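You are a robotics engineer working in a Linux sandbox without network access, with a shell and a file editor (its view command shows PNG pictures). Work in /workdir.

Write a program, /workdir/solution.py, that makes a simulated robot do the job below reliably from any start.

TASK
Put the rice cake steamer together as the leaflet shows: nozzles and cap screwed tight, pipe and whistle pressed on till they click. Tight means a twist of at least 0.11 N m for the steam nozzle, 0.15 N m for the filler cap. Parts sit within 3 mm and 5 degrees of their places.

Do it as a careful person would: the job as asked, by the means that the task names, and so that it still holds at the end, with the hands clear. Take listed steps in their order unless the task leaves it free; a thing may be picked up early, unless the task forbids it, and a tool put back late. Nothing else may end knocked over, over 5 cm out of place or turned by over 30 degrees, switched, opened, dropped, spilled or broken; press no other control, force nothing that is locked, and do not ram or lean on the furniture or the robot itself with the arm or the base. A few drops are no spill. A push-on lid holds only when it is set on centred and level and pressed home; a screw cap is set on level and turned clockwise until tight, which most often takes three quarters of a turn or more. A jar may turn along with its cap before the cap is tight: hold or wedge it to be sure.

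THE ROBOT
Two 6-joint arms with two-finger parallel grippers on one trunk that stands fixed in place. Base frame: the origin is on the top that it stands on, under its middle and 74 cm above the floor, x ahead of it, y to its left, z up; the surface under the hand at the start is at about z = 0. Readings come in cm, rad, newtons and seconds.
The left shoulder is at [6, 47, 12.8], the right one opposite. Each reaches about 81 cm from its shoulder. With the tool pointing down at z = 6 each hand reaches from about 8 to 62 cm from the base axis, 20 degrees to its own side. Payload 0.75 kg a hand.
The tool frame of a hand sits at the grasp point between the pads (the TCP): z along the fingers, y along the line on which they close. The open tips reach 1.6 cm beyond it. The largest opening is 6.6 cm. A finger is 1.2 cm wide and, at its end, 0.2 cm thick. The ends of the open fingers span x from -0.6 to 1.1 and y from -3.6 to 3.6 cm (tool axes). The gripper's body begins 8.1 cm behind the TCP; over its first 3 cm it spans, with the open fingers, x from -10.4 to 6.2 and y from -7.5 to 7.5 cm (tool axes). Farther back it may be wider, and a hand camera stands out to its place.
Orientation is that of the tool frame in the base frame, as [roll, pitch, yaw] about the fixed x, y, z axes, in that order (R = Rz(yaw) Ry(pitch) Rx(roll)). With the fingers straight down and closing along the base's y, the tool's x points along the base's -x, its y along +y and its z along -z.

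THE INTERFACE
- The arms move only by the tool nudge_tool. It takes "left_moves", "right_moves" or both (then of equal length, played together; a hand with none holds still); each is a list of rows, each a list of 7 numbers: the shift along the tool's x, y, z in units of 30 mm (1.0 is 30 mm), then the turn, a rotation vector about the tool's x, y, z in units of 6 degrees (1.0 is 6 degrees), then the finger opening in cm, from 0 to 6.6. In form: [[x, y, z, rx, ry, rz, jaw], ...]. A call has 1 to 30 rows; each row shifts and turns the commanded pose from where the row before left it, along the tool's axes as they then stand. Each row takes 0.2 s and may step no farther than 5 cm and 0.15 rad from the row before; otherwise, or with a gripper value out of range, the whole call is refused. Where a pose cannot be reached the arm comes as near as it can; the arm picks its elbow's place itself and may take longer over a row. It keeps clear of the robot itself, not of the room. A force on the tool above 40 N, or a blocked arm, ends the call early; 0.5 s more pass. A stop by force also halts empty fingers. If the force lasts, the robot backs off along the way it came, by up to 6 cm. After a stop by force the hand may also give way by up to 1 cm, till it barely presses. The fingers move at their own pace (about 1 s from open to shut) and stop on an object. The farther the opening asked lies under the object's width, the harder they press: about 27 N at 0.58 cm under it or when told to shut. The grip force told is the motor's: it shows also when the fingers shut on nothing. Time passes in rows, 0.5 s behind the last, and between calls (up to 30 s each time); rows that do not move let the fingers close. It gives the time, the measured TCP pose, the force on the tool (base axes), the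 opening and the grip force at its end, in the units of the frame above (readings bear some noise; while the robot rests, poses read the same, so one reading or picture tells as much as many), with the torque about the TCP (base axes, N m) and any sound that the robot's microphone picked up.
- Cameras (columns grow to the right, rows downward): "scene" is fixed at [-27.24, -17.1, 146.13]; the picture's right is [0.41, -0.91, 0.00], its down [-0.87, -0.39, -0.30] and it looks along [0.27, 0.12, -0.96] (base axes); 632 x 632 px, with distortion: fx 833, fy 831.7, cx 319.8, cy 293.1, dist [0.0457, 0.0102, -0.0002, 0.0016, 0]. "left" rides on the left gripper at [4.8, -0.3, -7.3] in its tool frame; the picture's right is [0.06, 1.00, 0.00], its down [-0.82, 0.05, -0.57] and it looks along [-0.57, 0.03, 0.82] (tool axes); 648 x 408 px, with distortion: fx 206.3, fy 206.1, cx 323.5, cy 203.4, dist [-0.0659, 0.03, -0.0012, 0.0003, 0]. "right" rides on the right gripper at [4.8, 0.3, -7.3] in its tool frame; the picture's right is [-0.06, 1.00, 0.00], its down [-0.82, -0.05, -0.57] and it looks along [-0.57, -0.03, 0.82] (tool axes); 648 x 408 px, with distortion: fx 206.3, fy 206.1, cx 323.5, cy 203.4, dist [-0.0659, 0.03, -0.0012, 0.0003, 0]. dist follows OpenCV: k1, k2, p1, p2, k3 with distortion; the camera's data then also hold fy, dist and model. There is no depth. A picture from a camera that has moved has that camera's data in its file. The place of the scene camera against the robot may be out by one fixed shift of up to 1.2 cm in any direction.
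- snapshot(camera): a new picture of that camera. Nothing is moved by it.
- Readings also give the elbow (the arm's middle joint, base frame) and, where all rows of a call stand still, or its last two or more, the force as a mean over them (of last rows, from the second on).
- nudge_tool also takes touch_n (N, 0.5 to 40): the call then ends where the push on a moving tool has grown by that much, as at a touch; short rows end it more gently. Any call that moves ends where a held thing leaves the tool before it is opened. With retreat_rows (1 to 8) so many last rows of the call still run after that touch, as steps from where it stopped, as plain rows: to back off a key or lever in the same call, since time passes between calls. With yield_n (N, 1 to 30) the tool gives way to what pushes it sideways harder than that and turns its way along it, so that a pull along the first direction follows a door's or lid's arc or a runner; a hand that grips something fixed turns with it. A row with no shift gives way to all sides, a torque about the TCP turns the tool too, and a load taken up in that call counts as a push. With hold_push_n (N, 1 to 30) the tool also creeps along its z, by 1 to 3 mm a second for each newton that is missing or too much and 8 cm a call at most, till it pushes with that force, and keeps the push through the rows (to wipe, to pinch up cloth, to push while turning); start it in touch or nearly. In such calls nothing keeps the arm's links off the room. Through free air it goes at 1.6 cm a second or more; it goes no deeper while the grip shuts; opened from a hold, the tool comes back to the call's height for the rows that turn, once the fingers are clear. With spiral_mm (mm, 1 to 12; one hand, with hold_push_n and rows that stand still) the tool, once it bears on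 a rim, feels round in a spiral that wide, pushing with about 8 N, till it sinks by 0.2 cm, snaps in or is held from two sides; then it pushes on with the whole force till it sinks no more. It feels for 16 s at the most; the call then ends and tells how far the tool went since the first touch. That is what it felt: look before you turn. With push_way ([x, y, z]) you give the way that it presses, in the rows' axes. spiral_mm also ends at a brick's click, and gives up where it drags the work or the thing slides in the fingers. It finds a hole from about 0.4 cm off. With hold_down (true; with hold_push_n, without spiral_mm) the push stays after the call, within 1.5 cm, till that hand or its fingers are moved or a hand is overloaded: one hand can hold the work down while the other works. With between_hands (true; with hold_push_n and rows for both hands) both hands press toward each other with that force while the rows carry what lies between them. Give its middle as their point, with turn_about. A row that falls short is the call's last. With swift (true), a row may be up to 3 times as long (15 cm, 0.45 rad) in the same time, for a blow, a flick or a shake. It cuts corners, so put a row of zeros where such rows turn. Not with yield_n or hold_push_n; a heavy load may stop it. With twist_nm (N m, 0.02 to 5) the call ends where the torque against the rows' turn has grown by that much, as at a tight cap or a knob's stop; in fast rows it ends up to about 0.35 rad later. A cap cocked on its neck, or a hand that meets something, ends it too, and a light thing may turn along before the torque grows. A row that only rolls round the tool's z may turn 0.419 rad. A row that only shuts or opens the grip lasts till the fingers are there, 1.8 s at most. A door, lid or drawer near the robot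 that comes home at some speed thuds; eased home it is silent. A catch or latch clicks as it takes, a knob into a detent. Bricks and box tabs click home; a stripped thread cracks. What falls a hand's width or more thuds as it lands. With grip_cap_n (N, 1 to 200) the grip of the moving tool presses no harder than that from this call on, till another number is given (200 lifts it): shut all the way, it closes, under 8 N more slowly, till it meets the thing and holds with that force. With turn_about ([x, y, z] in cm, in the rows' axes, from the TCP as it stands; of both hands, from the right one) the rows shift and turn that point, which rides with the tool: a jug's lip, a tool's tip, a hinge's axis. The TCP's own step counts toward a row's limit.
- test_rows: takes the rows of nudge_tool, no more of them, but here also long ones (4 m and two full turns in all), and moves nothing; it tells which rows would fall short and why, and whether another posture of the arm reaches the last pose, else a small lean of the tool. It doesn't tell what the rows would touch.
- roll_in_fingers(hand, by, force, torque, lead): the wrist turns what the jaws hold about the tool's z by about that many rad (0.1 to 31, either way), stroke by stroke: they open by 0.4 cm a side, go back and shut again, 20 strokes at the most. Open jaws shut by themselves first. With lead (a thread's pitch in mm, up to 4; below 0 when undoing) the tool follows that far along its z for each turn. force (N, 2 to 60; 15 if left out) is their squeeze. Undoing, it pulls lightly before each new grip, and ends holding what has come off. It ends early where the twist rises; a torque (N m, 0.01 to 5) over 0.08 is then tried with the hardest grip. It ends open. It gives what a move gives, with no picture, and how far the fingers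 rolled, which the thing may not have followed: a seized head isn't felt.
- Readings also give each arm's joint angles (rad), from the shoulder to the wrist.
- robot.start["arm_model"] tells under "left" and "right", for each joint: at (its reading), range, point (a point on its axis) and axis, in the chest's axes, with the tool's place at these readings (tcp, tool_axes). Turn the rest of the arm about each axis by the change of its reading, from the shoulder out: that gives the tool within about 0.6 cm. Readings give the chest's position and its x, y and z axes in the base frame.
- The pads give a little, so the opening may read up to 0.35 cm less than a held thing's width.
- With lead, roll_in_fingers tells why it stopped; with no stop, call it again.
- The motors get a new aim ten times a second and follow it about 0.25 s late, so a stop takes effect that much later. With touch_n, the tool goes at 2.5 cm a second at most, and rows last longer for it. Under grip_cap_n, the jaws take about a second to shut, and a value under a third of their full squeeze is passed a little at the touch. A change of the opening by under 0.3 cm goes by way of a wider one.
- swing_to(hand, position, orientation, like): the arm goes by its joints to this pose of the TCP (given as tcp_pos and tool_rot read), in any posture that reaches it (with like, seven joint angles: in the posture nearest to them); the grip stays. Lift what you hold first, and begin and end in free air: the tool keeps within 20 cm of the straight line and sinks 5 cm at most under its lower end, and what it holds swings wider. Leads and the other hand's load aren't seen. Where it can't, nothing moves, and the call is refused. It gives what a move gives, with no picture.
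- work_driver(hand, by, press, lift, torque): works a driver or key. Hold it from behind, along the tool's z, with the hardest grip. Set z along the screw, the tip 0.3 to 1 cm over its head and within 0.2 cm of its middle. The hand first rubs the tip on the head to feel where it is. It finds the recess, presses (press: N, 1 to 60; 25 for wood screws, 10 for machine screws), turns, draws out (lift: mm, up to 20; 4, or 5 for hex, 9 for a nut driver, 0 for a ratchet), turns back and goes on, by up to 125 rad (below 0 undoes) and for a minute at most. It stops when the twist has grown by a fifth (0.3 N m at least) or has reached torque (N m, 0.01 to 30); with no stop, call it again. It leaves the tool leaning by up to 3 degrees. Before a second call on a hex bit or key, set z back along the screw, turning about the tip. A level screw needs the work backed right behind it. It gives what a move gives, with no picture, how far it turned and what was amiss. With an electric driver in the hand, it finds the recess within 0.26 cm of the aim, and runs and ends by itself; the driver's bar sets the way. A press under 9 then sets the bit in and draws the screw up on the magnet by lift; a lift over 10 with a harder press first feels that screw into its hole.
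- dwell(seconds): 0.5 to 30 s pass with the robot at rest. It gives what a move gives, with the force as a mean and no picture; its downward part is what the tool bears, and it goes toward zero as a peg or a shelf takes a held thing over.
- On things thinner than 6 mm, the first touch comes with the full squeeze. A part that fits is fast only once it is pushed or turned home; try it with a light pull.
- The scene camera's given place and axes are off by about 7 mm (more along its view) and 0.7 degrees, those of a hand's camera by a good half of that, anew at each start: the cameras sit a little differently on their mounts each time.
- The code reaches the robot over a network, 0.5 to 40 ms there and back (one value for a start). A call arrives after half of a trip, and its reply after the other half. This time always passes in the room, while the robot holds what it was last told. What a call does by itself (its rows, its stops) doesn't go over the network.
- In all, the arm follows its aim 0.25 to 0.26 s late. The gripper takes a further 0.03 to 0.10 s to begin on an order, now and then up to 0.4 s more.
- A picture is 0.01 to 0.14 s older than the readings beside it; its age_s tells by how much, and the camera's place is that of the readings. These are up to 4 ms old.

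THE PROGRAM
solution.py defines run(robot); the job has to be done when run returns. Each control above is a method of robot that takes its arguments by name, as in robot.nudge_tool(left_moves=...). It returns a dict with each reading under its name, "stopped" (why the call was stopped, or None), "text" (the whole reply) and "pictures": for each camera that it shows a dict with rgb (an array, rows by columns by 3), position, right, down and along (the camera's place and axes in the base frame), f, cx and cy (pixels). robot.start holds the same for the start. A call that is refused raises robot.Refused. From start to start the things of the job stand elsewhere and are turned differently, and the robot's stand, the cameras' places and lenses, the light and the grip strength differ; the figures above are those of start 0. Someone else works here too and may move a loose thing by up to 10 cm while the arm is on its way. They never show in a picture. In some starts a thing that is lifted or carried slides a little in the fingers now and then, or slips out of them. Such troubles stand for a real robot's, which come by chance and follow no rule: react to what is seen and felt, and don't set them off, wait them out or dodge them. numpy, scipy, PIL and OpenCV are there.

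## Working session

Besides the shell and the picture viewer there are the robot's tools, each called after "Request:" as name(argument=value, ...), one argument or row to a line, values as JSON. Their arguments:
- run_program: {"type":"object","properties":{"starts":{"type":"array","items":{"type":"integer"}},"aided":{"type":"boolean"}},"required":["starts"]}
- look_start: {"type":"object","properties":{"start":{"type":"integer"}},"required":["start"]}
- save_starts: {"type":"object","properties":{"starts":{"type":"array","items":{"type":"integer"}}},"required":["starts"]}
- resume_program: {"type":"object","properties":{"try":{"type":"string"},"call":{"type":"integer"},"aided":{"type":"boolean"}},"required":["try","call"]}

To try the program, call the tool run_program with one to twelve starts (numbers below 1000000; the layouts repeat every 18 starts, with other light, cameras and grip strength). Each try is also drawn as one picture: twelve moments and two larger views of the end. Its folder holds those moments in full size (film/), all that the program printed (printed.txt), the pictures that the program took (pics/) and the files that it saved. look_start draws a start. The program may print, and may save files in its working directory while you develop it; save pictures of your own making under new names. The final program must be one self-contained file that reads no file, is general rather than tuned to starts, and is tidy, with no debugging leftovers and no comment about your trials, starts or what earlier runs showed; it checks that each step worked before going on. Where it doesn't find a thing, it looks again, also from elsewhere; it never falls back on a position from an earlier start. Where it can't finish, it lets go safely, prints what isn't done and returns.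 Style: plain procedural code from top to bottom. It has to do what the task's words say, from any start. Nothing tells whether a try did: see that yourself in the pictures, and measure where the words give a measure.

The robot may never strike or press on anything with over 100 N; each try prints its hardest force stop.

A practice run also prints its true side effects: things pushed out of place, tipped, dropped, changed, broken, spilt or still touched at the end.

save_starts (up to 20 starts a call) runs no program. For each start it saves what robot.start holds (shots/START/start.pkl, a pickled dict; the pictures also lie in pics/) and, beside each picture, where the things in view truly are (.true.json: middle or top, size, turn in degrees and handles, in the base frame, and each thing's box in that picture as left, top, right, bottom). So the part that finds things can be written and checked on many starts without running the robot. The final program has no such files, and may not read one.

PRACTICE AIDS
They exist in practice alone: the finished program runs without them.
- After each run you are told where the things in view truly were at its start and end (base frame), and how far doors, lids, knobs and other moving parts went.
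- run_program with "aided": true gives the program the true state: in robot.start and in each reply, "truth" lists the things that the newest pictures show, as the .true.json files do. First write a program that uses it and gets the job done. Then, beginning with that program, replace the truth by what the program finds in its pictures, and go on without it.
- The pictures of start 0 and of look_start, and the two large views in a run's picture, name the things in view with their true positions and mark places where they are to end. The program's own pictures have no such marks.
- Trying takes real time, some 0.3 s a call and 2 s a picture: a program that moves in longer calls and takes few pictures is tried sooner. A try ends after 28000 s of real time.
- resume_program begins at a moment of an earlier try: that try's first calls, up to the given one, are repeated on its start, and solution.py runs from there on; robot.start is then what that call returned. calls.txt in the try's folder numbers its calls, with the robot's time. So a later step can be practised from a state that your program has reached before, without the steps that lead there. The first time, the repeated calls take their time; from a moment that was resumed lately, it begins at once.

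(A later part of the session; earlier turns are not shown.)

View /workdir/runs/046_start79/film.png

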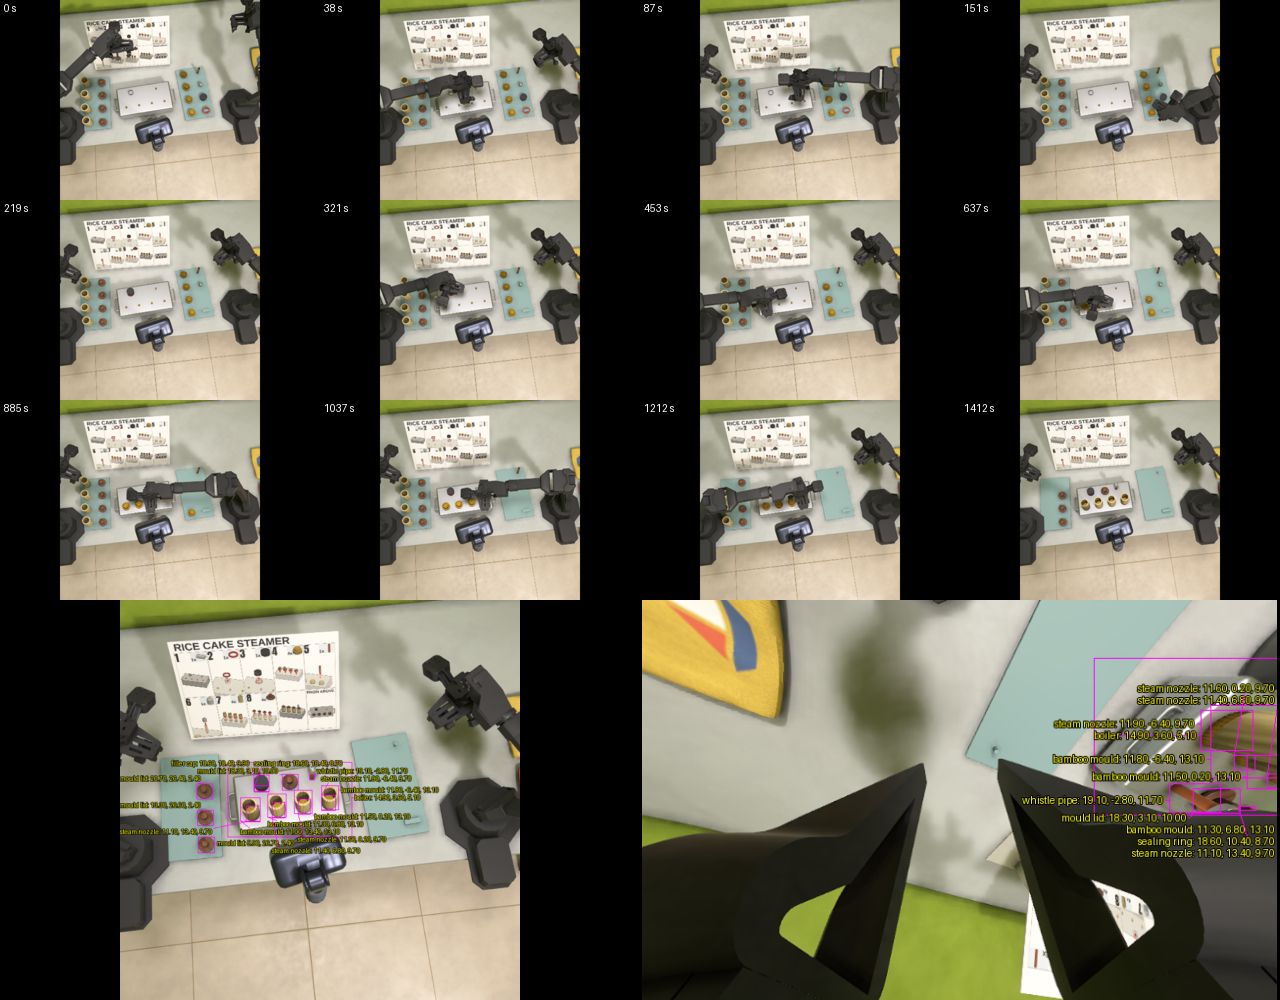

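```bash
cd /workdir && cat src/e_steps.py
```

```text
# ---------------------------------------------------------------- looking round

# Poses of the left hand to look from (x, y, z, yaw, lean); the right hand's are their mirror image.
MAT_VIEWS = [(24, 29, 22, 0, 0), (20, 30, 17, -50, 20), (20, 24, 20, -90, -15), (10, 24, 19, -90, -15),
             (7, 27, 18, -140, 0)]
BOILER_VIEWS = [(17, 4, 22, -90, 0), (16, -2, 19, -80, 0), (19, 0, 19, -45, 0), (17, 5, 19, 0, 0),
                (18, 5, 19, -135, 10), (15, 0, 19, -90, 25)]
WIDER_VIEWS = [(30, 40, 20, 0, 0), (28, 32, 20, -90, -10), (22, 38, 22, 40, 0), (14, 30, 22, -90, -20),
               (12, 16, 22, -90, -20), (25, 16, 24, -70, -20), (26, 4, 26, -80, -10), (12, 6, 26, -90, -10)]


def station(arm, x, y, z, yaw, lean=0):
    return frame([x, y * arm["side"], z], pointing(yaw * arm["side"], lean))


def park(arm):
    pose = station(arm, 24, 36, 26, -30)
    if world["boiler"] is None:
        move(arm, pose)
    else:
        travel(arm, pose)


def take_over(arm):
    """Only one hand works at a time; the other waits out of the way."""
    if world["busy"] != arm["hand"]:
        park(arms[world["busy"]])
    world["busy"] = arm["hand"]


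def survey(arm):
    """Calibrates an arm, and finds the boiler and the parts on that arm's side."""
    known = world["boiler"]
    take_over(arm)
    for extra in (0, 2, 4):
        views = []
        for place in MAT_VIEWS + BOILER_VIEWS:
            move(arm, raised(station(arm, *place), extra))
            views.append(look(arm))
        parts = solve_survey(arm, views[:len(MAT_VIEWS)], views[len(MAT_VIEWS):], STOCK[arm["hand"]])
        if parts is not None:
            if known is not None and norm((known - world["boiler"])[:2, 3]) < 4:
                arm["base"], world["boiler"] = known @ inv(world["boiler"]), known
                for part in parts:
                    part["foot"] = apply(arm["base"], part["foot"])
            world["parts"] += parts
            trace("survey", [(p["kind"], p["foot"][:2].round(1).tolist()) for p in parts])
            return
    raise Trouble("the boiler was not found")


def tour(arm, places):
    """Pictures from those of the places that the hand can get to, lifted clear of all that stands about."""
    take_over(arm)
    if not arm["held"]:
        arm["jaw"] = 6.6
    for place in places:
        poses = (raised(station(arm, *place), up) for up in range(0, 13, 2))
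        pose = next((pose for pose in poses if gaps(arm, [pose, raised(pose, -2)], 6.6).min() > 2), None)
        way = pose is not None and attainable(arm, pose) and allowed(arm, [pose]) and route(arm, pose)
        if way:
            go(arm, *way)
            yield look(arm)


def fittings_seen(view):
    """The things on the boiler that show about where they should be, each with its foot as seen."""
    return [(fitting, hit.foot) for fitting in in_sight() if norm(foot_of(fitting) - view["eye"][:3, 3]) < 28
            for hit in [locate(view, fitting["kind"], foot_of(fitting), 1)] if hit and hit.quality > 0.42]


def track_boiler(view, seat=None):
    """Corrects the boiler's pose from what shows on it, mainly from the thing at the seat.
    Returns how many things were seen, whether that one was, and how far the seat has shifted."""
    pairs = fittings_seen(view)
    if not pairs:
        return 0, False, np.inf
    model, seen = np.array([(complex(*foot_of(fitting)[:2]), complex(*foot[:2])) for fitting, foot in pairs]).T
    weights = np.array([10 if seat is not None and norm((fitting["at"] - seat)[:2]) < 1 else 1 for fitting, _ in pairs])
    trace("  boiler", ["%s%.2f%+.2fj" % ("*" * int(w > 1), (b - a).real, (b - a).imag) for a, b, w in zip(model, seen, weights)])
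    a, b = np.average(model, weights=weights), np.average(seen, weights=weights)
    angle = np.angle(np.vdot(model - a, weights * (seen - b)) + 10)
    origin = b - np.exp(1j * angle) * a
    world["boiler"] = planar(origin.real, origin.imag, angle) @ world["boiler"]
    return len(model), weights.max() > 1, abs(b - a)


def find_boiler(arm):
    """Looks at the boiler from several places until the pictures agree on where it stands. Returns them."""
    views, poses = [], [world["boiler"]]
    for view in tour(arm, BOILER_VIEWS + WIDER_VIEWS):
        match = match_boiler(view, 0.03)
        views, poses, counts = views + [view], poses + ([match[0]] if match else []), []
        for pose in poses:
            world["boiler"] = pose
            counts.append(sum(len(fittings_seen(view)) for view in views))
        agreed = len(views) > 1 and max(counts) > 5
        world["boiler"] = poses[np.argmax(counts) if agreed else 0]
        if agreed:
            track_boiler(max(views, key=lambda view: len(fittings_seen(view))))
            trace("boiler found again", (poses[0] - world["boiler"])[:2, 3], counts)
            return views
    raise Trouble("the boiler was not found")


def missing(hand):
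    """How many parts of each kind from that hand's side are neither on the boiler nor at a known place."""
    known = [name_of(thing) for thing in world["parts"] + world["fittings"]]
    return {kind: count - known.count(kind) for kind, count in STOCK[hand].items() if count > known.count(kind)}


def nearest_arm(thing):
    """The arm that gets straight down onto a thing best; the one at work keeps it if there is little in it."""
    above = frame(middle_of(thing) + [0, 0, 5], pointing(0))
    return min(arms.values(), key=lambda arm: (norm(reach_of(arm, above)) > 57,
               norm(foot_of(thing) - arm["points"][1]) - 8 * (arm["hand"] == world["busy"])))


def close_ups(thing):
    """Pictures of a thing from several sides."""
    arm = nearest_arm(thing)
    above = middle_of(thing) * [1, arm["side"], 1] + [0, 0, height(thing["kind"]) / 2 + 6]
    return tour(arm, [(*(above + pointing(yaw) @ [back, 0, 0]), yaw, lean) for yaw, lean, back
                      in ((-90, 20, 2), (-50, 20, 2), (-130, 10, 2), (0, 10, 0), (-70, 40, 3), (-140, 20, 7))])


def search(views, kind, least):
    """Looks into the places where a part of a kind seems to be, and notes the best find of at least that merit.
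    Places that were looked into before give way to new ones."""
    standing = gather(views, {kind: 2}, levels, 0.5, world["parts"] + world["fittings"])
    finds = []
    for place in [middle_of(part) for part in standing] + suspects(views, kind)[:30]:
        finds.append(make_out(views, kind, place))
        if finds[-1]["merit"] > 0.62:
            break

    def promise(part):
        return part["merit"] - 0.1 * sum(norm(middle_of(part) - place) < 2 for place in world["searched"])

    for part in sorted(finds, key=promise, reverse=True)[:2]:
        trace("  suspect", part["kind"], middle_of(part), part.get("axis"), "%.2f" % part["merit"], "of", len(finds))
        world["searched"].append(middle_of(part))
        plain = part["merit"] > 0.62 and "axis" not in part and part["foot"][2] in levels(kind)
        if part["merit"] > least - 0.1 and not plain:
            world["parts"].append(part)
            nearer = list(close_ups(part))
            forget(part)
            part = make_out(nearer + views, kind, middle_of(part))
        if part["merit"] > least:
            trace("found", part["kind"], middle_of(part), part.get("axis"), "%.2f" % part["merit"])
            world["parts"].append(part)
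            return True
    return False


def take_stock(hand):
    """Checks the places of the loose parts on one side, and searches ever more widely for those that are gone."""
    arm, other = arms[hand], arms["left" if hand == "right" else "right"]
    views = list(tour(arm, MAT_VIEWS))
    for part in [part for part in world["parts"] if name_of(part) in STOCK[hand]]:
        hits = [hit for hit in (locate(view, part["kind"], part["foot"], 0.6) for view in views) if hit]
        if "axis" not in part and sum(hit.quality ** 3 for hit in hits) > 0.2:
            part["foot"] = max(hits, key=lambda hit: hit.quality).foot
        else:
            forget(part)
    trace("stock: missing", missing(hand))
    for arm, places, least in ((arm, [], 0.52), (arm, WIDER_VIEWS, 0.5), (other, WIDER_VIEWS[4:] + MAT_VIEWS, 0.46)):
        if missing(hand):
            views += tour(arm, places)
        for kind, count in missing(hand).items():
            while count and search(views, kind, least):
                count -= 1


def forget(part):
    world["parts"] = [other for other in world["parts"] if other is not part]


# ---------------------------------------------------------------- picking up

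LEANS, STEEP_LEANS = (0, 15, 25, -15, 35, -25), (45, 55, 65, 75, -65, -75, -55, 85, -85, -45, -35)


def on_rib(part):
    return part["kind"] == "ring" and "axis" not in part and MAT + 0.4 < part["foot"][2] < DECK - 1


def slanted(part, lean):
    """Whether the hand comes and goes along its fingers rather than straight down and up."""
    return "axis" in part or lean not in LEANS


def grasp_pose(part, yaw, lean=0, back=0, along=0.35):
    """yaw and lean count from the part's axis. along: where that axis crosses the ends of the pads, on the tool's x."""
    r, tip, _ = GRIPS[part["kind"]]
    tip = -0.1 if on_rib(part) else tip + 0.5 * np.sin(np.radians(abs(lean)))
    past = np.sign(lean) * min(0.35, 0.3 * r) * (lean not in LEANS)
    pose = pose_of(part) @ frame(pointing(yaw) @ [-past, 0, -tip], pointing(yaw, lean)) @ frame([-along, 0, -1.55])
    return pose @ frame([0, 0, -back]) if slanted(part, lean) else raised(pose, back)


def opening_for(kind):
    return 2 * GRIPS[kind][0] + 1.2


def clearance(kind):
    """How far the fingers must rise from their grip to be clear of the part."""
    return height(kind) - GRIPS[kind][1] + 1.5


def reaches(arm, kind, foot, lean):
    """Whether the hand gets a part to a place at that lean without stretching."""
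    way = foot - arm["points"][1]
    pose = grasp_pose(dict(kind=kind, foot=foot + [0, 0, 4]), np.degrees(np.arctan2(way[1], way[0])), abs(lean))
    return norm(reach_of(arm, pose)) < 57


def grasp_yaw(arm, part, lean, margin):
    """The best yaw for a grasp that keeps the fingertips off what the part rests on and has not failed before."""
    kind, yaws = part["kind"], YAWS
    if on_rib(part):
        places = np.array([p["foot"][:2] for p in world["parts"] if p["kind"] in STOCK["right"]])
        row = np.linalg.eigh(np.cov(places.T))[1][:, 1]
        yaws = yaws[abs(np.cos(np.radians(yaws)) * row[0] + np.sin(np.radians(yaws)) * row[1]) < 0.72]
    elif "axis" in part:
        tips = np.vstack([finger(side, opening_for(kind)) for side in (-1, 1)])
        lowest = lowest_point(kind, pose_of(part))
        yaws = [yaw for yaw in yaws if apply(grasp_pose(part, yaw, lean), tips)[:, 2].min() > lowest]
    yaws = [yaw for yaw in yaws if all(norm(grasp_pose(part, yaw, lean) - pose) > 0.6 for pose in world["tried"])]
    return best_yaw(arm, lambda yaw: [grasp_pose(part, yaw, lean, back) for back in (clearance(kind) + 1.5, 0)],
                    opening_for(kind), [part], yaws, margin)


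def spare_spots(kind):
    """Free spots on the boiler to set a part down on, those that lie best for both hands first."""
    spots = [np.array([x, y, DECK]) for x in (3.5, 0.5) for y in np.arange(-10.5, 11, 1.5)]
    for thing in world["fittings"] + world["parts"]:
        apart = radius(kind) + radius(thing["kind"]) + 1.5
        spots = [spot for spot in spots if norm((apply(world["boiler"], spot) - foot_of(thing))[:2]) > apart]
    return sorted(spots, key=lambda spot: abs(apply(world["boiler"], spot)[1]))


def leans_for(part, cramped):
    """The leans of the hand to try on a part, the handiest first. One on its head is to be swung onto its side."""
    if "upturned" in part["kind"]:
        return 35, -35, 45, -45, 25, -25
    return LEANS + STEEP_LEANS * ("axis" in part or cramped)


def fetch(kind, seat):
    """Picks up a part of a kind so that the hand can take it to its seat, by way of a spare spot if need be."""
    parts = sorted((part for part in world["parts"] if name_of(part) == kind),
                   key=lambda part: (part["foot"][2] < DECK - 1, "axis" not in part, -part["foot"][0]))
    for margin, goal, part in product((0.8, 0.2), [seat] + spare_spots(kind)[:1], parts):
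        either_end = kind in TUBES and part.get("axis", UP)[2] < 0.3
        for lean, arm, _ in product(leans_for(part, margin < 0.5), arms.values(), range(1 + either_end)):
            if either_end:
                part.update(foot=part["foot"] + height(kind) * part["axis"], axis=-part["axis"])
            if reaches(arm, kind, part["foot"], lean) and reaches(arm, kind, apply(world["boiler"], goal), lean):
                yaw = grasp_yaw(arm, part, lean, margin)
                if yaw is not None:
                    return pick(arm, part, yaw, lean)
    world["tried"] = []
    raise Trouble("no %s was found within reach" % kind)


def pick(arm, part, yaw, lean):
    """Closes in on a part, looking again on the way, and lifts it."""
    kind, askew = part["kind"], "axis" in part
    trace("pick", kind, part["foot"].round(1), part.get("axis"), arm["hand"], "yaw", yaw, "lean", lean)
    take_over(arm)
    world["tried"].append(grasp_pose(part, yaw, lean))
    arm["jaw"] = opening_for(kind)
    travel(arm, grasp_pose(part, yaw, lean, clearance(kind) + 3.5))
    for back, leeway, precision in ((clearance(kind), 0.7, (0.15, 0.3)), (0, 0.3, (0.08, 0.12))):
        hit = locate(look(arm), kind, part["foot"], axis=part.get("axis"))
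        trace("  seen", hit and (hit.foot - part["foot"], hit.axis, np.round(hit[2:], 2)))
        if hit is None or norm(hit.foot - part["foot"]) > leeway * (1 + slanted(part, lean)):
            raise Trouble("the %s is not where it was" % kind)
        part.update(dict(foot=hit.foot, axis=hit.axis) if askew else dict(foot=hit.foot))
        settle(arm, grasp_pose(part, yaw, lean, back), *precision)
    set_jaw(arm, 0, GRIPS[kind][2])
    if not grips(arm, kind):
        raise Trouble("the fingers did not close on the %s" % kind)
    part.update(grip=inv(tool_now(arm)) @ pose_of(part), quality=0, troubles=0)
    arm["held"], world["tried"], world["searched"] = part, [], []
    if slanted(part, lean):
        go(arm, raised(tool_now(arm), 2), raised(tool_now(arm), 2) @ frame([0, 0, -4]), pace=1)
    else:
        go(arm, raised(tool_now(arm), 3), pace=1)
    measure_grip(arm, look(arm), pushed=askew)


def grips(arm, kind):
    """Whether the fingers stand as far apart as the part is wide."""
    return abs(arm["width"] + 0.1 - 2 * GRIPS[kind][0]) < 0.3


def measure_grip(arm, view, pushed=False):
    """Measures how the held part sits in the fingers. It may have slid down, or been pushed up and swung."""
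    part = arm["held"]
    kind, slack = part["kind"], np.array([0.1, 0.1, 0.1, 0.025, 0.02, 0])
    known, pads = view["tool"] @ part["grip"], view["tool"] @ frame([0.35, 0, 1])
    pose, quality, _ = fit([view], kind, known, slack, WIDE)
< truncated lines 308-392 >
...0.15)
        measure_grip(arm, look(arm), pushed)
        if norm((holding_pose(arm["held"], seat, yaw, entry_height(seat) + 0.5) - pose)[:3, 3]) < 0.07:
            return


def engage(arm, seat, yaw):
    """Gets a snug part over the end of what it goes onto; where it bears on a rim, it feels round for the way."""
    part, entry = arm["held"], entry_height(seat)

    def entered():
        return held_foot(arm)[2] < seat[2] + max(entry - 0.36, 0.25)

    for _ in range(3):
        before = held_foot(arm) - seat  # dev
        dip(arm, held_foot(arm)[2] - seat[2] - max(entry - 0.75, -0.2))
        trace("  dip", before, held_foot(arm) - seat, "entry %.2f" % entry, world["heard"])
        if not entered():
            down = (-tool_now(arm)[2, :3]).tolist()
            still = {arm["hand"] + "_moves": [[0] * 7] * 3}
            note(call("nudge_tool", **still, hold_push_n=3, spiral_mm=3, push_way=down))
            aim_afresh(arm)
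            if not clicked():
                measure_grip(arm, look(arm), pushed=True)
            trace("  spiral", held_foot(arm) - seat, world["heard"])
        if entered() or clicked():
            return
        go(arm, holding_pose(part, seat, yaw, entry + 1), pace=0.6)
        hover(arm, seat, yaw, pushed=True)
    raise Trouble("the %s does not go on" % part["kind"])


def lower(arm, seat, yaw):
    """Lowers the held part onto a seat; one that clicks is pressed as hard as the grip allows."""
    part = arm["held"]
    kind = part["kind"]
    clicks = kind in CLICKING and bool(stack(seat))
    hover(arm, seat, yaw)
    world["heard"] = ""
    if kind in SNUG and stack(seat):
        engage(arm, seat, yaw)
    tips = apply(holding_pose(part, seat, yaw), finger(1, arm["width"]))[:, 2].min()
    up = max(-0.15, DECK + 0.15 - tips)
    for push in (1, 4, 8) if clicks else (1,):
        if not clicked():
            go(arm, holding_pose(part, seat, yaw, up), pace=0.3, push=push)
            trace("  push", push, held_foot(arm) - seat, world["heard"])
    if clicks and clicked():
        return
    measure_grip(arm, look(arm), pushed=True)
    tilt = norm((tool_now(arm) @ part["grip"])[:2, 2])
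    trace("  lowered", held_foot(arm) - seat, "to %.2f tilt %.2f" % (up, tilt), world["heard"])
    if held_foot(arm)[2] > seat[2] + max(up, 0) + (0.7 if clicks else 0.35) or tilt > 0.12:
        raise Trouble("the %s did not go home" % kind)


def clicked():
    return "snap" in world["heard"] or "click" in world["heard"]


def press(fitting):
    """Presses on the top of a part with the fingertips, ever harder until it clicks."""
    kind, seat = fitting["kind"], fitting["seat"]
    arm = nearest_arm(fitting)

    def pose_at(yaw, up):
        return frame(foot_of(fitting) + [0, 0, height(kind) + up], pointing(yaw)) @ frame([-0.35, 0, -1.55])

    take_over(arm)
    yaw = best_yaw(arm, lambda yaw: [pose_at(yaw, 3), pose_at(yaw, 0)], 1, stack(seat), YAWS)
    if yaw is None:
        raise Trouble("the hand has no room to press the %s" % kind)
    arm["jaw"] = 3
    travel(arm, pose_at(yaw, 3))
    track_boiler(look(arm), seat)
    set_jaw(arm, 2 * SHAPES[kind]["bore"])
    settle(arm, pose_at(yaw, 1.1), 0.05, 0.15)
    world["heard"] = ""
    for depth in (1.5, 0.5, 0.5, 0.4, 0.4):
        dip(arm, depth)
        trace("  press", (tool_now(arm) - pose_at(yaw, 0))[:3, 3], world["heard"])
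        if clicked():
            break
    go(arm, pose_at(yaw, 3), pace=0.8)
    if not clicked():
        raise Trouble("the %s did not click" % kind)


def let_go(arm):
    part = arm["held"]
    part["foot"] = apply(tool_now(arm), part["grip"][:3, 3])
    part.pop("axis", None)
    set_jaw(arm, opening_for(part["kind"]))
    arm["held"] = None
    go(arm, raised(tool_now(arm), clearance(part["kind"]) + 1), pace=1.2)


def set_down(arm):
    """Stands the held part on a free spot of the boiler. One that is held on its head is laid on its side,
    from where it can be picked up the right way round."""
    part = arm["held"]
    tilt = np.radians(180 - SHAPES[name_of(part)].get("lies", 90)) if "upturned" in part["kind"] else 0
    tilt *= np.sign(-part["grip"][0, 2])

    def pose_at(spot, yaw, up=0):
        foot = apply(world["boiler"], spot)
        pose = frame(foot, turn(pointing(yaw) @ [0, tilt, 0])) @ frame(-foot) @ holding_pose(part, spot, yaw)
        return raised(pose, DECK + up - lowest_point(part["kind"], pose @ part["grip"]))

    for spot in spare_spots(part["kind"]):
        yaw = best_yaw(arm, lambda yaw: [pose_at(spot, yaw, 3), pose_at(spot, yaw)], arm["width"] + 1, [], YAWS)
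        if yaw is not None:
            travel(arm, pose_at(spot, yaw, 3))
            settle(arm, pose_at(spot, yaw, 0.6), 0.3, 0.15)
            go(arm, pose_at(spot, yaw), pace=0.3)
            let_go(arm)
            return forget(part)
    raise Trouble("there is no room to set the %s down" % part["kind"])


def shows(view, fitting):
    """Whether a picture shows a fitting at its place. One that covers a thread must fit better than the bare thread."""
    below = [thing for thing in stack(fitting["at"]) if thing is not fitting][-1]
    bare = fitting["kind"] in THREADS and locate(view, below["kind"], foot_of(below), 1)
    hit = locate(view, fitting["kind"], foot_of(fitting), 1)
    trace("  sits", fitting["kind"], hit and ((hit.foot - foot_of(fitting))[:2], np.round(hit[2:], 2)))
    return (bool(hit) and hit.quality > max(0.42, bare.quality if bare else 0)
            and norm(hit.foot - foot_of(fitting)) < 0.45
            and tinted(view, fitting["part"], frame(hit.foot), np.zeros((1, 3)))[0] > 0.4)


def sits(fitting, views):
    """Whether one of the pictures shows the fitting at its place, or else a new one from close by."""
    return any(shows(view, fitting) for view in chain(views, close_ups(fitting)))


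def put_on(step):
    """Gets a part onto its seat, setting it down for a new grip first if the hand cannot get there as it holds it."""
    kind = step["part"]
    seat = step["at"] = step["seat"] + [0, 0, THREADS[kind][0] if kind in THREADS else 0]
    for _ in range(2):
        if not arms[world["busy"]]["held"]:
            fetch(kind, seat)
        arm = arms[world["busy"]]
        part = arm["held"]
        if part["kind"] != kind:
            raise Trouble("the %s is upside down" % kind)
        for goal in [seat] + spare_spots(kind):
            yaw = carry(arm, goal)
            if yaw is not None:
                break
        else:
            raise Trouble("the hand has no room at the place of the %s" % kind)
        lower(arm, goal, yaw)
        let_go(arm)
        if goal is seat:
            step.update(turned=0, fast=clicked() if kind in CLICKING else kind not in THREADS)
            placed = kind in CLICKING and step["fast"] or sits(step, [look(arm)])
            forget(part)
            if placed:
                return world["fittings"].append(step)
            break
        part["foot"][2] = DECK
    raise Trouble("the %s does not show at its place" % kind)


def draw_back(kind):
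    """After a trouble: draws back, with the part only if the fingers really have it."""
    arm = arms[world["busy"]]
    if arm["held"]:
        arm["held"]["troubles"] += 1
        set_jaw(arm, 0, GRIPS[kind][2])
        if not grips(arm, kind):
            forget(arm["held"])
            arm["held"] = None
    if not arm["held"]:
        set_jaw(arm, min(6.6, max(arm["width"] + 0.6, opening_for(kind))))
    for pose in (raised(tool_now(arm), up) for up in (5, 3, 1)):
        if norm(reach_of(arm, pose)) < 59.5 and attainable(arm, pose):
            move(arm, pose, pace=1)
            return


# ---------------------------------------------------------------- screwing

STROKE, THREAD = 180, 1080  # degrees that the wrist turns at a time, and that a thread takes


def stroke(arm, pose, fitting):
    """Turns a gripped part clockwise by up to a stroke. Returns whether it has come down onto its seat."""
    kind, seat, start, q = fitting["kind"], fitting["seat"], arm["q"][5], posture(arm, pose)
    first = fitting["turned"] == 0
    way = np.sign(posture(arm, raised(pose, -0.5)) - q) * [0, 1, 0, 0, 0, 0] * first
    rolls = start + arm["clockwise"] * np.radians(np.r_[np.arange(9, STROKE, 9), STROKE, STROKE])
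    reply = send(arm, [np.r_[(q + lead(arm, q, way, 2 * first))[:5], roll] for roll in rolls], twist_nm=0.1)
    fitting["turned"] += np.degrees(arm["q"][5] - start) * arm["clockwise"]
    fitting["at"] = seat + [0, 0, THREADS[kind][0] * max(0, 1 - fitting["turned"] / THREAD)]
    seen, quality, _ = fit([look(arm)], kind, frame(foot_of(fitting)), np.array([0.2, 0.2, 0.3, 0.02, 0.02, 0]), WIDE)
    trace("  stroke %.0f" % fitting["turned"], apply(inv(world["boiler"]), seen[:3, 3]) - seat, "q %.2f" % quality, reply[arm["hand"] + "_ft_torque"][2], world["heard"])
    if quality > 0.45:
        world["boiler"] = frame((seen[:3, 3] - foot_of(fitting)) * [0.7, 0.7, 0]) @ world["boiler"]
    down = seen[2, 3] < seat[2] + 0.2 or fitting["turned"] > 0.9 * THREAD
    return bool(reply["stopped"] and down) or fitting["turned"] > 1.06 * THREAD


def nip(arm, torque):
    """Turns a gripped part on by small steps. Returns whether its twist has risen well over the given one."""
    command, start = inverse(arm, arm["aim"], arm["q"]), tool_now(arm)
    for _ in range(25):
        command[5] += arm["clockwise"] * np.radians(2)
        twist = send(arm, [command] * 2)[arm["hand"] + "_ft_torque"][2]
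        if norm((tool_now(arm) - start)[:3, 3]) > 0.3:
            break
        if twist > torque + 0.17:  # the wrist's own friction shows in the reading
            trace("  nip", _, twist, world["heard"])
            return True
    trace("  nip FAILED", _, twist, (tool_now(arm) - start)[:3, 3])
    return False


def screw(fitting):
    """Turns a part that rests on its thread until it is down on its seat and resists."""
    kind, seat = fitting["kind"], fitting["seat"]
    arm = nearest_arm(fitting)

    def pose_at(yaw):
        return grasp_pose(fitting, yaw, along=0)

    take_over(arm)
    yaw = best_yaw(arm, lambda yaw: [raised(pose_at(yaw), 4)] + [pose_at(yaw - d) for d in range(0, STROKE + 1, 30)],
                   opening_for(kind), stack(seat), YAWS)
    if yaw is None:
        raise Trouble("the hand has no room to turn the %s" % kind)
    arm["jaw"] = opening_for(kind)
    travel(arm, raised(pose_at(yaw), clearance(kind) + 1))
    if track_boiler(look(arm), seat)[0] == 0:
        raise Trouble("the %s is not in sight" % kind)
    seated = False
    for _ in range(16):
        settle(arm, pose_at(yaw), 0.08, 0.15)
        set_jaw(arm, 0, 25 if seated else 18)
        if not grips(arm, kind):
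            raise Trouble("the fingers did not close on the %s" % kind)
        tight = seated and nip(arm, THREADS[kind][1])
        seated = not seated and stroke(arm, pose_at(yaw), fitting)
        set_jaw(arm, opening_for(kind))
        if tight:
            fitting["at"] = seat
            go(arm, raised(tool_now(arm), clearance(kind) + 1), pace=1.2)
            return
    raise Trouble("the %s does not get tight" % kind)


# ---------------------------------------------------------------- the job

def fitted(step):
    return any(fitting is step for fitting in world["fittings"])


def undone(steps):
    return [step for step in steps if not (fitted(step) and step["fast"])]


def unfit(step):
    world["fittings"] = [fitting for fitting in world["fittings"] if fitting is not step]


def inspect(arm):
    """Looks the boiler over. Moulds and lids, which only stand on it, count as lost where they do not show."""
    views = find_boiler(arm)
    for fitting in in_sight():
        while fitting["kind"] in STOCK["left"] and not sits(fitting, views):
            trace("LOST", fitting["kind"], fitting["at"])
            unfit(fitting)
            fitting = stack(fitting["at"])[-1]


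def recover(step):
    """After a trouble: finds out anew where the boiler is, and whether the part is in the hand, in place or loose."""
    kind = step["part"]
    hand, arm = "left" if kind in STOCK["left"] else "right", arms[world["busy"]]
    draw_back(kind)
    if arm["held"] and (arm["held"]["troubles"] > 3 or arm["held"]["kind"] != kind):
        set_down(arm)
    if not arm["held"]:
        inspect(arm)
        placed = (fitted(step) or kind in missing(hand)) and sits(step, [])
        unfit(step)
        if placed:
            world["fittings"].append(step)
        if missing(hand) or not placed:
            take_stock(hand)


def assemble(steps):
    """Does the first step that is not done, over and over, until a last look shows all parts in place."""
    step, troubles, troubled = steps[0], 0, False
    while troubles < 10:
        try:
            if troubled:
                recover(step)
                troubled = False
            if not undone(steps):
                inspect(arms[world["busy"]])
                if not undone(steps):
                    return
                take_stock("left")
            step = undone(steps)[0]
            mark("s%d" % (len(steps) - len(undone(steps))))
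            if not fitted(step):
                put_on(step)
            if not step["fast"]:
                (screw if step["part"] in THREADS else press)(step)
                step["fast"] = True
            troubles = max(troubles - 2, 0)
        except Trouble as trouble:
            print("Trouble:", trouble)
            trace("TROUBLE", trouble)
            troubles, troubled = troubles + 1, True
    raise Trouble("the %s could not be put on" % step["part"])


def withdraw():
    """Sets down what the hand still holds, and takes the hand away."""
    arm = arms[world["busy"]]
    try:
        if arm["held"]:
            draw_back(arm["held"]["kind"])
        if arm["held"]:
            set_down(arm)
    except Trouble as trouble:
        print("The part could not be set down properly:", trouble)
    try:
        set_jaw(arm, min(6.6, arm["width"] + 1))
        arm["held"] = None
        park(arm)
    except Trouble as trouble:
        print("The hand could not be withdrawn:", trouble)


def run(robot):
    set_up(robot)
    steps = [dict(part=kind, kind="ringed neck" if kind == "ring" else kind, seat=np.r_[place, DECK + level],
                  at=np.r_[place, DECK + level], turned=0, fast=kind not in (*THREADS, *CLICKING))
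             for kind, place, level in JOB]
    try:
        for arm in arms.values():
            aim_afresh(arm)
            park(arm)
        for hand in ("left", "right"):
            survey(arms[hand])
        for hand in ("right", "left"):
            if missing(hand):
                take_stock(hand)
        assemble(steps)
    except Exception as trouble:
        print("Stopped: %s. Not done: %s." % (trouble, ", ".join(step["part"] for step in undone(steps)) or "nothing"))
        trace("GAVE UP" if isinstance(trouble, Trouble) else "CRASH", __import__("traceback").format_exc()[-500:])
    withdraw()
```

```bash
cd /workdir && sed -n 300,396p src/e_steps.py
```

```text
def measure_grip(arm, view, pushed=False):
    """Measures how the held part sits in the fingers. It may have slid down, or been pushed up and swung."""
    part = arm["held"]
    kind, slack = part["kind"], np.array([0.1, 0.1, 0.1, 0.025, 0.02, 0])
    known, pads = view["tool"] @ part["grip"], view["tool"] @ frame([0.35, 0, 1])
    pose, quality, _ = fit([view], kind, known, slack, WIDE)
    slides, swings = -np.arange(0.4, max(clearance(kind) - 1.5, 1.3), 0.4), np.linspace(-0.5, 0.5, 11)
    likely = product((-0.4, 0, 0.4, 0.8), swings[3:8]) if pushed else product(slides, [0])
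    for share, changes in ((0.88, likely), (0.7, product(np.r_[slides, 0:2.1:0.4], swings))):
        for rise, swing in changes if quality < share * max(0.48, part["quality"]) else []:
            guess = raised(pads @ frame([0, 0, 0], turn([0, swing, 0])) @ inv(pads) @ known, rise)
            other, merit, _ = fit([view], kind, guess, slack, WIDE)
            merit -= 0.03 + 0.05 * abs(rise) + 0.3 * abs(swing)
            if merit > quality:
                pose, quality = other, merit
    grip = inv(view["tool"]) @ pose
    trace("  grip", grip[:3, 3] - part["grip"][:3, 3], np.degrees(grip[:2, 2] - part["grip"][:2, 2]).round(1), "q %.2f w %.2f" % (quality, arm["width"]))
    if quality < 0.3 or not grips(arm, kind):
        raise Trouble("the %s does not sit in the fingers" % kind)
    part.update(grip=grip, quality=quality)


# ---------------------------------------------------------------- putting on

def holding_pose(part, seat, yaw, up=0):
    """The tool pose that has the held part upright, so far above a place on the boiler."""
    R = tipping(pointing(yaw) @ part["grip"][:3, 2]).T @ pointing(yaw)
    return frame(apply(world["boiler"], seat) + [0, 0, up] - R @ part["grip"][:3, 3], R)


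def held_foot(arm):
    """Where the foot of the held part is, in the boiler's frame."""
    return apply(inv(world["boiler"]) @ tool_now(arm), arm["held"]["grip"][:3, 3])


def entry_height(seat):
    """How far above its seat a part meets the end of what it goes onto."""
    return max([seat[2]] + [thing["at"][2] + height(thing["kind"]) for thing in stack(seat)]) - seat[2]


def past_held(arm, view):
    """The picture without what the held part hides."""
    blot(view, hull(arm["held"]["kind"], view["tool"] @ arm["held"]["grip"]))
    return view


def viewing_shift(arm, seat):
    """The shift of the hand from above a seat, in its own axes, that best shows what stands there."""
    above = holding_pose(arm["held"], seat, 0, entry_height(seat) + 3)

    def merit(shift):
        view = past_held(arm, view_from(arm, frame(shift) @ above, arm["width"]))
        free = [sample(view["free"], contour(view, thing["kind"], pose_of(thing))[1]).mean()
                for thing in stack(seat)[-1:]]
        return min(free + [0.97]) - 0.025 * norm(shift)

    return frame(above[:3, :3].T @ max(product(range(-10, 7), (0, 2, 4, 6), (0, 3)), key=merit))


def carry(arm, seat):
    """Brings the held part to above a place on the boiler. Returns the hand's yaw, or None if it has no room there."""
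    part, below, entry = arm["held"], stack(seat), entry_height(seat)
    aside, yaws = viewing_shift(arm, seat), YAWS

    def viewing(yaw):
        return holding_pose(part, seat, yaw, entry + 3) @ aside

    for attempt in range(5):
        yaw = best_yaw(arm, lambda yaw: [holding_pose(part, seat, yaw, entry + 2), viewing(yaw),
                                         holding_pose(part, seat, yaw)], arm["width"] + 1, below, yaws)
        if yaw is None:
            return None
        travel(arm, viewing(yaw))
        view = look(arm)
        measure_grip(arm, view)
        count, seen, shift = track_boiler(past_held(arm, view), seat)
        if count == 0 and (below or not attempt):
            find_boiler(arm)
        elif count == 0 or shift < 0.5 and (seen or count > 2 or not below or attempt > 1):
            go(arm, holding_pose(part, seat, yaw, entry + 2), pace=1.5)
            return yaw
        if below and not seen and attempt < 2:
            yaws = yaws[abs(yaws - yaw) > 20]
    raise Trouble("the place of the %s is not in sight" % part["kind"])


def hover(arm, seat, yaw, pushed=False):
    """Centres the held part just above what it is to go onto."""
    for _ in range(3):
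        pose = holding_pose(arm["held"], seat, yaw, entry_height(seat) + 0.5)
        settle(arm, pose, 0.06, 0.15)
        measure_grip(arm, look(arm), pushed)
        if norm((holding_pose(arm["held"], seat, yaw, entry_height(seat) + 0.5) - pose)[:3, 3]) < 0.07:
            return
```

```bash
cd /workdir && cat src/d_motion.py
```

```text
# ---------------------------------------------------------------- moving

YAWS = np.arange(-180, 180, 6)
BLOCKS = [((-3.2, -7.5, -10.2), (3.2, 7.5, -8.1)), ((4, -1.5, -8.8), (6.3, 1.5, -6.7)),  # rail, camera
          ((-10.4, -2.3, -15), (-4, 2.3, -10.5)), ((-2.8, -2.8, -14), (2.8, 2.8, -12))]  # rear block, wrist
BULK = np.array([point for corners in BLOCKS
                 for point in product(*(np.linspace(a, b, 2 + int((b - a) / 2.4)) for a, b in zip(*corners)))])


def tool_now(arm):
    return true_tool(arm, arm["q"])


def reach_of(arm, pose):
    """The vector from the shoulder to the wrist."""
    return apply(inv(arm["base"]) @ pose, [0, 0, -20]) - arm["points"][1]


def posture(arm, pose):
    """Joint readings for a tool pose, elbow up and the wrist not wound round."""
    wrist = reach_of(arm, pose)
    q = np.array([np.arctan2(wrist[1], wrist[0]) * arm["axes"][0][2], 0, 1.6, 0, 1.4, 0])
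    T, axes, _ = forward(arm, q)
    D = T[:3, :3].T @ pose[:3, :3]
    q[5] = np.arctan2(D[1, 0] - D[0, 1], D[0, 0] + D[1, 1]) * (axes[5] @ T[:3, 2])
    return joints_for(arm, pose, q)


def attainable(arm, pose):
    q = posture(arm, pose)
    return norm(true_tool(arm, q) - pose) < 0.5 and (q == np.clip(q, *arm["range"].T)).all()


def lead(arm, q, way, push):
    """How far each joint's command must run ahead of it: against sag, against friction if it is to move
    the given way, and to push down with so many newtons."""
    T, axes, points = forward(arm, q)
    lever = norm((T[:3, 3] - points[0])[:2])
    sag = np.radians([0, 0.029 * lever - 0.22, 0.4, 0, 0, 0])
    friction = np.radians([0.15, 0.5 + 0.0113 * lever, 0.4, 0.2, 0.25, 0.25])
    load = -push * np.cross(axes, T[:3, 3] - points)[:, 2] / 100
    return arm["bias"] - sag + way * friction + load / STIFFNESS


def aim_afresh(arm):
    """Makes the commanded pose known again by giving it outright."""
    pose = forward(arm, arm["q"] + lead(arm, arm["q"], 0, 0))[0]
    arm["aim"] = arm["read"]
    note(call("swing_to", hand=arm["hand"], position=pose[:3, 3].tolist(),
              orientation=Rotation.from_matrix(pose[:3, :3]).as_euler("xyz").tolist()))
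    arm["aim"] = pose


def row(arm, shift, swing):
    """A shift (cm) and a turn (rad) of the tool in the units of nudge_tool."""
    return [*(shift / 3).tolist(), *(np.degrees(swing) / 6).tolist(), float(arm["jaw"])]


def send(arm, commands, **options):
    """Plays a list of commanded joint angles, one or more rows each."""
    rows = []
    for q in commands:
        start, end = arm["aim"], forward(arm, q)[0]
        shift, swing = end[:3, 3] - start[:3, 3], turn_of(start[:3, :3].T @ end[:3, :3])
        count = 1 + int(max(norm(shift) / 4.8, norm(swing) / 0.145))
        for k in range(count):
            local = (start[:3, :3] @ turn(swing * k / count)).T @ shift
            rows.append(row(arm, local / count, swing / count))
        arm["aim"] = end
    for k in range(0, len(rows), 30):
        reply = note(call("nudge_tool", **{arm["hand"] + "_moves": rows[k:k + 30]}, **options))
        if "out of reach" in reply["text"]:
            reply["stopped"] = "out of reach"
        if reply["stopped"]:
            trace("  STOPPED", reply["stopped"][:90])
            aim_afresh(arm)
            break
    return reply


def line(arm, q0, q1, count):
    """Tool poses on the straight line between two postures, turning as the joints would."""
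    start, end = true_tool(arm, q0)[:3, 3], true_tool(arm, q1)[:3, 3]
    return [frame(start + s * (end - start), true_tool(arm, q0 + s * (q1 - q0))[:3, :3])
            for s in np.arange(1, count + 1) / count]


def move(arm, *goals, pace=2.5, push=0, **options):
    """Straight lines through the goals at pace cm a row, with sag and friction allowed for."""
    q, commands = arm["q"], []
    for goal in goals:
        if not attainable(arm, goal):
            raise Trouble("a place is out of the %s hand's reach" % arm["hand"])
        q1 = posture(arm, goal)
        length = max(norm(goal[:3, 3] - true_tool(arm, q)[:3, 3]) / pace, abs(q1 - q).max() / 0.13)
        count = 1 + int(length)
        for pose in line(arm, q, q1, count):
            before, q = q, joints_for(arm, pose, q)
            way = np.sign(q - before) * (abs(q - before) > 5e-4 / count)
            commands.append(q + lead(arm, q, way, push))
    commands += [commands[-1], q + lead(arm, q, way * (push > 0), push)]
    reply = send(arm, commands, **options)
    arm["miss"] = (q - arm["q"]) * (way != 0)
    return reply


def go(arm, *goals, **options):
    """A move that must not be stopped."""
    stopped = move(arm, *goals, **options)["stopped"]
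    if stopped:
        raise Trouble("the %s hand was stopped on its way" % arm["hand"])


def settle(arm, goal, across=0.06, along=0.12, pace=1.2):
    """Goes to a pose in free air and corrects until the tool is within the given distances of it."""
    for attempt in range(8):
        go(arm, goal, pace=pace)
        now = tool_now(arm)
        off, tilt = now[:3, 3] - goal[:3, 3], norm(np.cross(now[:3, 2], goal[:3, 2]))
        arm["bias"] = arm["bias"] + 0.5 * np.clip(arm["miss"], -0.015, 0.015)
        slack = 1 + attempt / 4
        if norm(off[:2]) < across * slack and abs(off[2]) < along * slack and tilt < 0.012 * slack:
            return
    trace("  unsettled", off, np.degrees(tilt))
    if norm(off) > 0.5:
        raise Trouble("the hand does not get to its place")


def dip(arm, depth):
    """Sinks by the shoulder alone: the other joints stay stuck in their friction, so the tool does not drift."""
    q, command = arm["q"], inverse(arm, arm["aim"], arm["q"])
    T, axes, points = forward(arm, q)
    angle = -depth / np.cross(axes[1], T[:3, 3] - points[1])[2]
    first = max(command[1], q[1] + lead(arm, q, np.sign(angle), 0)[1], key=lambda start: start * angle)
    send(arm, [np.r_[command[0], first + share * angle, command[2:]] for share in (0, 0.2, 0.4, 0.6, 0.8, 1, 1, 1)])


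def set_jaw(arm, opening, force=200):
    arm["jaw"] = opening
    rows = [row(arm, np.zeros(3), np.zeros(3))] * 3
    note(call("nudge_tool", **{arm["hand"] + "_moves": rows}, grip_cap_n=force))


def hand_points(arm, opening):
    """Points on the fingers, throughout the gripper's body and on the held part, in the tool frame."""
    points = [finger(-1, opening), finger(1, opening), BULK]
    if arm["held"]:
        points.append(hull(arm["held"]["kind"], arm["held"]["grip"]))
    return np.vstack(points)


def room_at(points, ignore=(), lift=0):
    """How far points are from the robot's stand, from each thing, from the boiler (if they were higher by lift)
    and from where the leaflet may stand."""
    posts = [(0, 0, 5, 9), (-1, 0, 3.5, 60)]
    posts += [(*arm["points"][0][:2], *size) for arm in arms.values() for size in ((10, 3), (5.5, 15))]
    for thing in world["parts"] + world["fittings"]:
        if not any(thing is other for other in ignore):
            axis, r = thing.get("axis", UP), radius(thing["kind"])
            for share in (0, 0.5, 1) if "axis" in thing else (1,):
                x, y, z = foot_of(thing) + share * height(thing["kind"]) * axis
                posts.append((x, y, r, z + r * norm(axis[:2])))
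    posts = np.array(posts)
    x, y, z = np.moveaxis(points, -1, 0)
    things = np.maximum(norm(points[..., None, :2] - posts[:, :2], axis=-1) - posts[:, 2], z[..., None] - posts[:, 3])
    local = apply(inv(world["boiler"]), points) + np.multiply.outer(lift, UP)
    boiler = np.minimum(*((abs(local - middle) - half).max(-1) for middle, half in (BODY, HANDLES))) - 0.4
    fallen = [middle_of(part)[0] for part in world["parts"] if "axis" in part and part["merit"] > 0.55]
    front = np.clip(max([0] + fallen) + 4, 33, 38)
    leaflet = np.max([front + 0.25 * z - x, abs(y) - 36, z - 25], axis=0)
    return np.concatenate([things, boiler[..., None], leaflet[..., None]], -1)


def gaps(arm, poses, opening, ignore=()):
    """For each pose, how far the hand is from being out of reach, from the table and from all that stands about.
    The fingertips and what they hold may come down onto the table and the boiler."""
    shape = hand_points(arm, opening)
    points, low = np.array([apply(pose, shape) for pose in poses]), shape[:, 2] > -2
    lift = 1.9 * np.outer([on_boiler(pose[:3, 3]) for pose in poses], low)
    reach = [min(59.5 - norm(w), norm(w[:2]) - 7) for w in (reach_of(arm, pose) for pose in poses)]
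    table = (points[..., 2] + 3.5 * low - 2 * MAT).min(1)
    return np.c_[reach, table, room_at(points, [arm["held"], *ignore], lift).min(1)]


def route(arm, goal):
    """The way up, across and down to a pose, no higher and no farther round than it takes to keep clear of
    everything; None if there is none."""
    direct = [tool_now(arm)] + line(arm, arm["q"], posture(arm, goal), 16)
    least, room, best = np.inf, -np.inf, None
    for up, down, aside in sorted(product(range(0, 21, 2), range(0, 21, 2), (0, 5, 10, -5)),
                                  key=lambda way: way[0] + way[1] + 2 * abs(way[2])):
        path = [frame([aside * (1 - abs(k / 8 - 1)), 0, up + (down - up) * k / 16]) @ T for k, T in enumerate(direct)]
        corners = [path[0]] * (up > 0) + [path[8]] * (aside != 0) + [path[16]] * (down > 0)
        free = gaps(arm, path, max(arm["width"], arm["jaw"]))
        detour = up + down + 2 * abs(aside)
        cost = np.sum(np.maximum(2 - free, 0) ** 2 + 30 * np.maximum(0.3 - free, 0)) + 0.1 * detour
        if cost < least and all(attainable(arm, corner) for corner in corners):
            least, room, best = cost, free.min(), corners + [goal]
        if room > 2:
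            break
    trace("  travel", goal[:3, 3].round(1), "room %.1f" % room, len(best)) if room < 1.2 else 0
    return best if room > -0.8 else None


def travel(arm, goal):
    way = route(arm, goal)
    if way is None:
        raise Trouble("the %s hand has no free way" % arm["hand"])
    go(arm, *way)


def allowed(arm, poses, margin=0.8):
    """Whether the robot itself can take the hand through the poses, and a margin nearer to its shoulder."""
    inward = -reach_of(arm, poses[-1]) * [1, 1, 0]
    spare = frame(margin * (inward / norm(inward) - [0, 0, 1])) @ poses[-1]
    path = line(arm, arm["q"], posture(arm, raised(poses[0], 4)), 3)[:2] + list(poses) + [spare]
    aims = [arm["aim"]] + [forward(arm, posture(arm, pose))[0] for pose in path]
    steps = [inv(a) @ b for a, b in zip(aims, aims[1:])]
    rows = [row(arm, step[:3, 3], turn_of(step[:3, :3])) for step in steps]
    short = re.search(r"fall short: row [\d, ]+", call("test_rows", **{arm["hand"] + "_moves": rows})["text"])
    return not short or max(map(int, re.findall(r"\d+", short.group()))) < 3


def best_yaw(arm, poses_for, opening, ignore, yaws, margin=0.8):
    """The yaw at which the poses leave most room and are easy on the wrist, or None if none will do."""
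    ranked = []
    for yaw in yaws:
        poses = poses_for(yaw)
        q = posture(arm, poses[0])
        free = gaps(arm, poses, opening, ignore).min()
        if free > -0.3 and abs(q[5]) < 2.85 and q[4] > 0.35 and q[2] < 3.0:
            cramped = max(0, 18 - norm(reach_of(arm, poses[0])[:2]))
            ranked.append((min(free, 1.5) - 0.2 * abs(q[5]) - 0.3 * abs(q[3]) - 0.1 * cramped, yaw, free))
    for _, yaw, free in sorted(ranked, reverse=True):
        if allowed(arm, poses_for(yaw), margin):
            trace("  yaw", yaw, "room %.1f" % free) if free < 1 else 0
            return yaw
    return None
```

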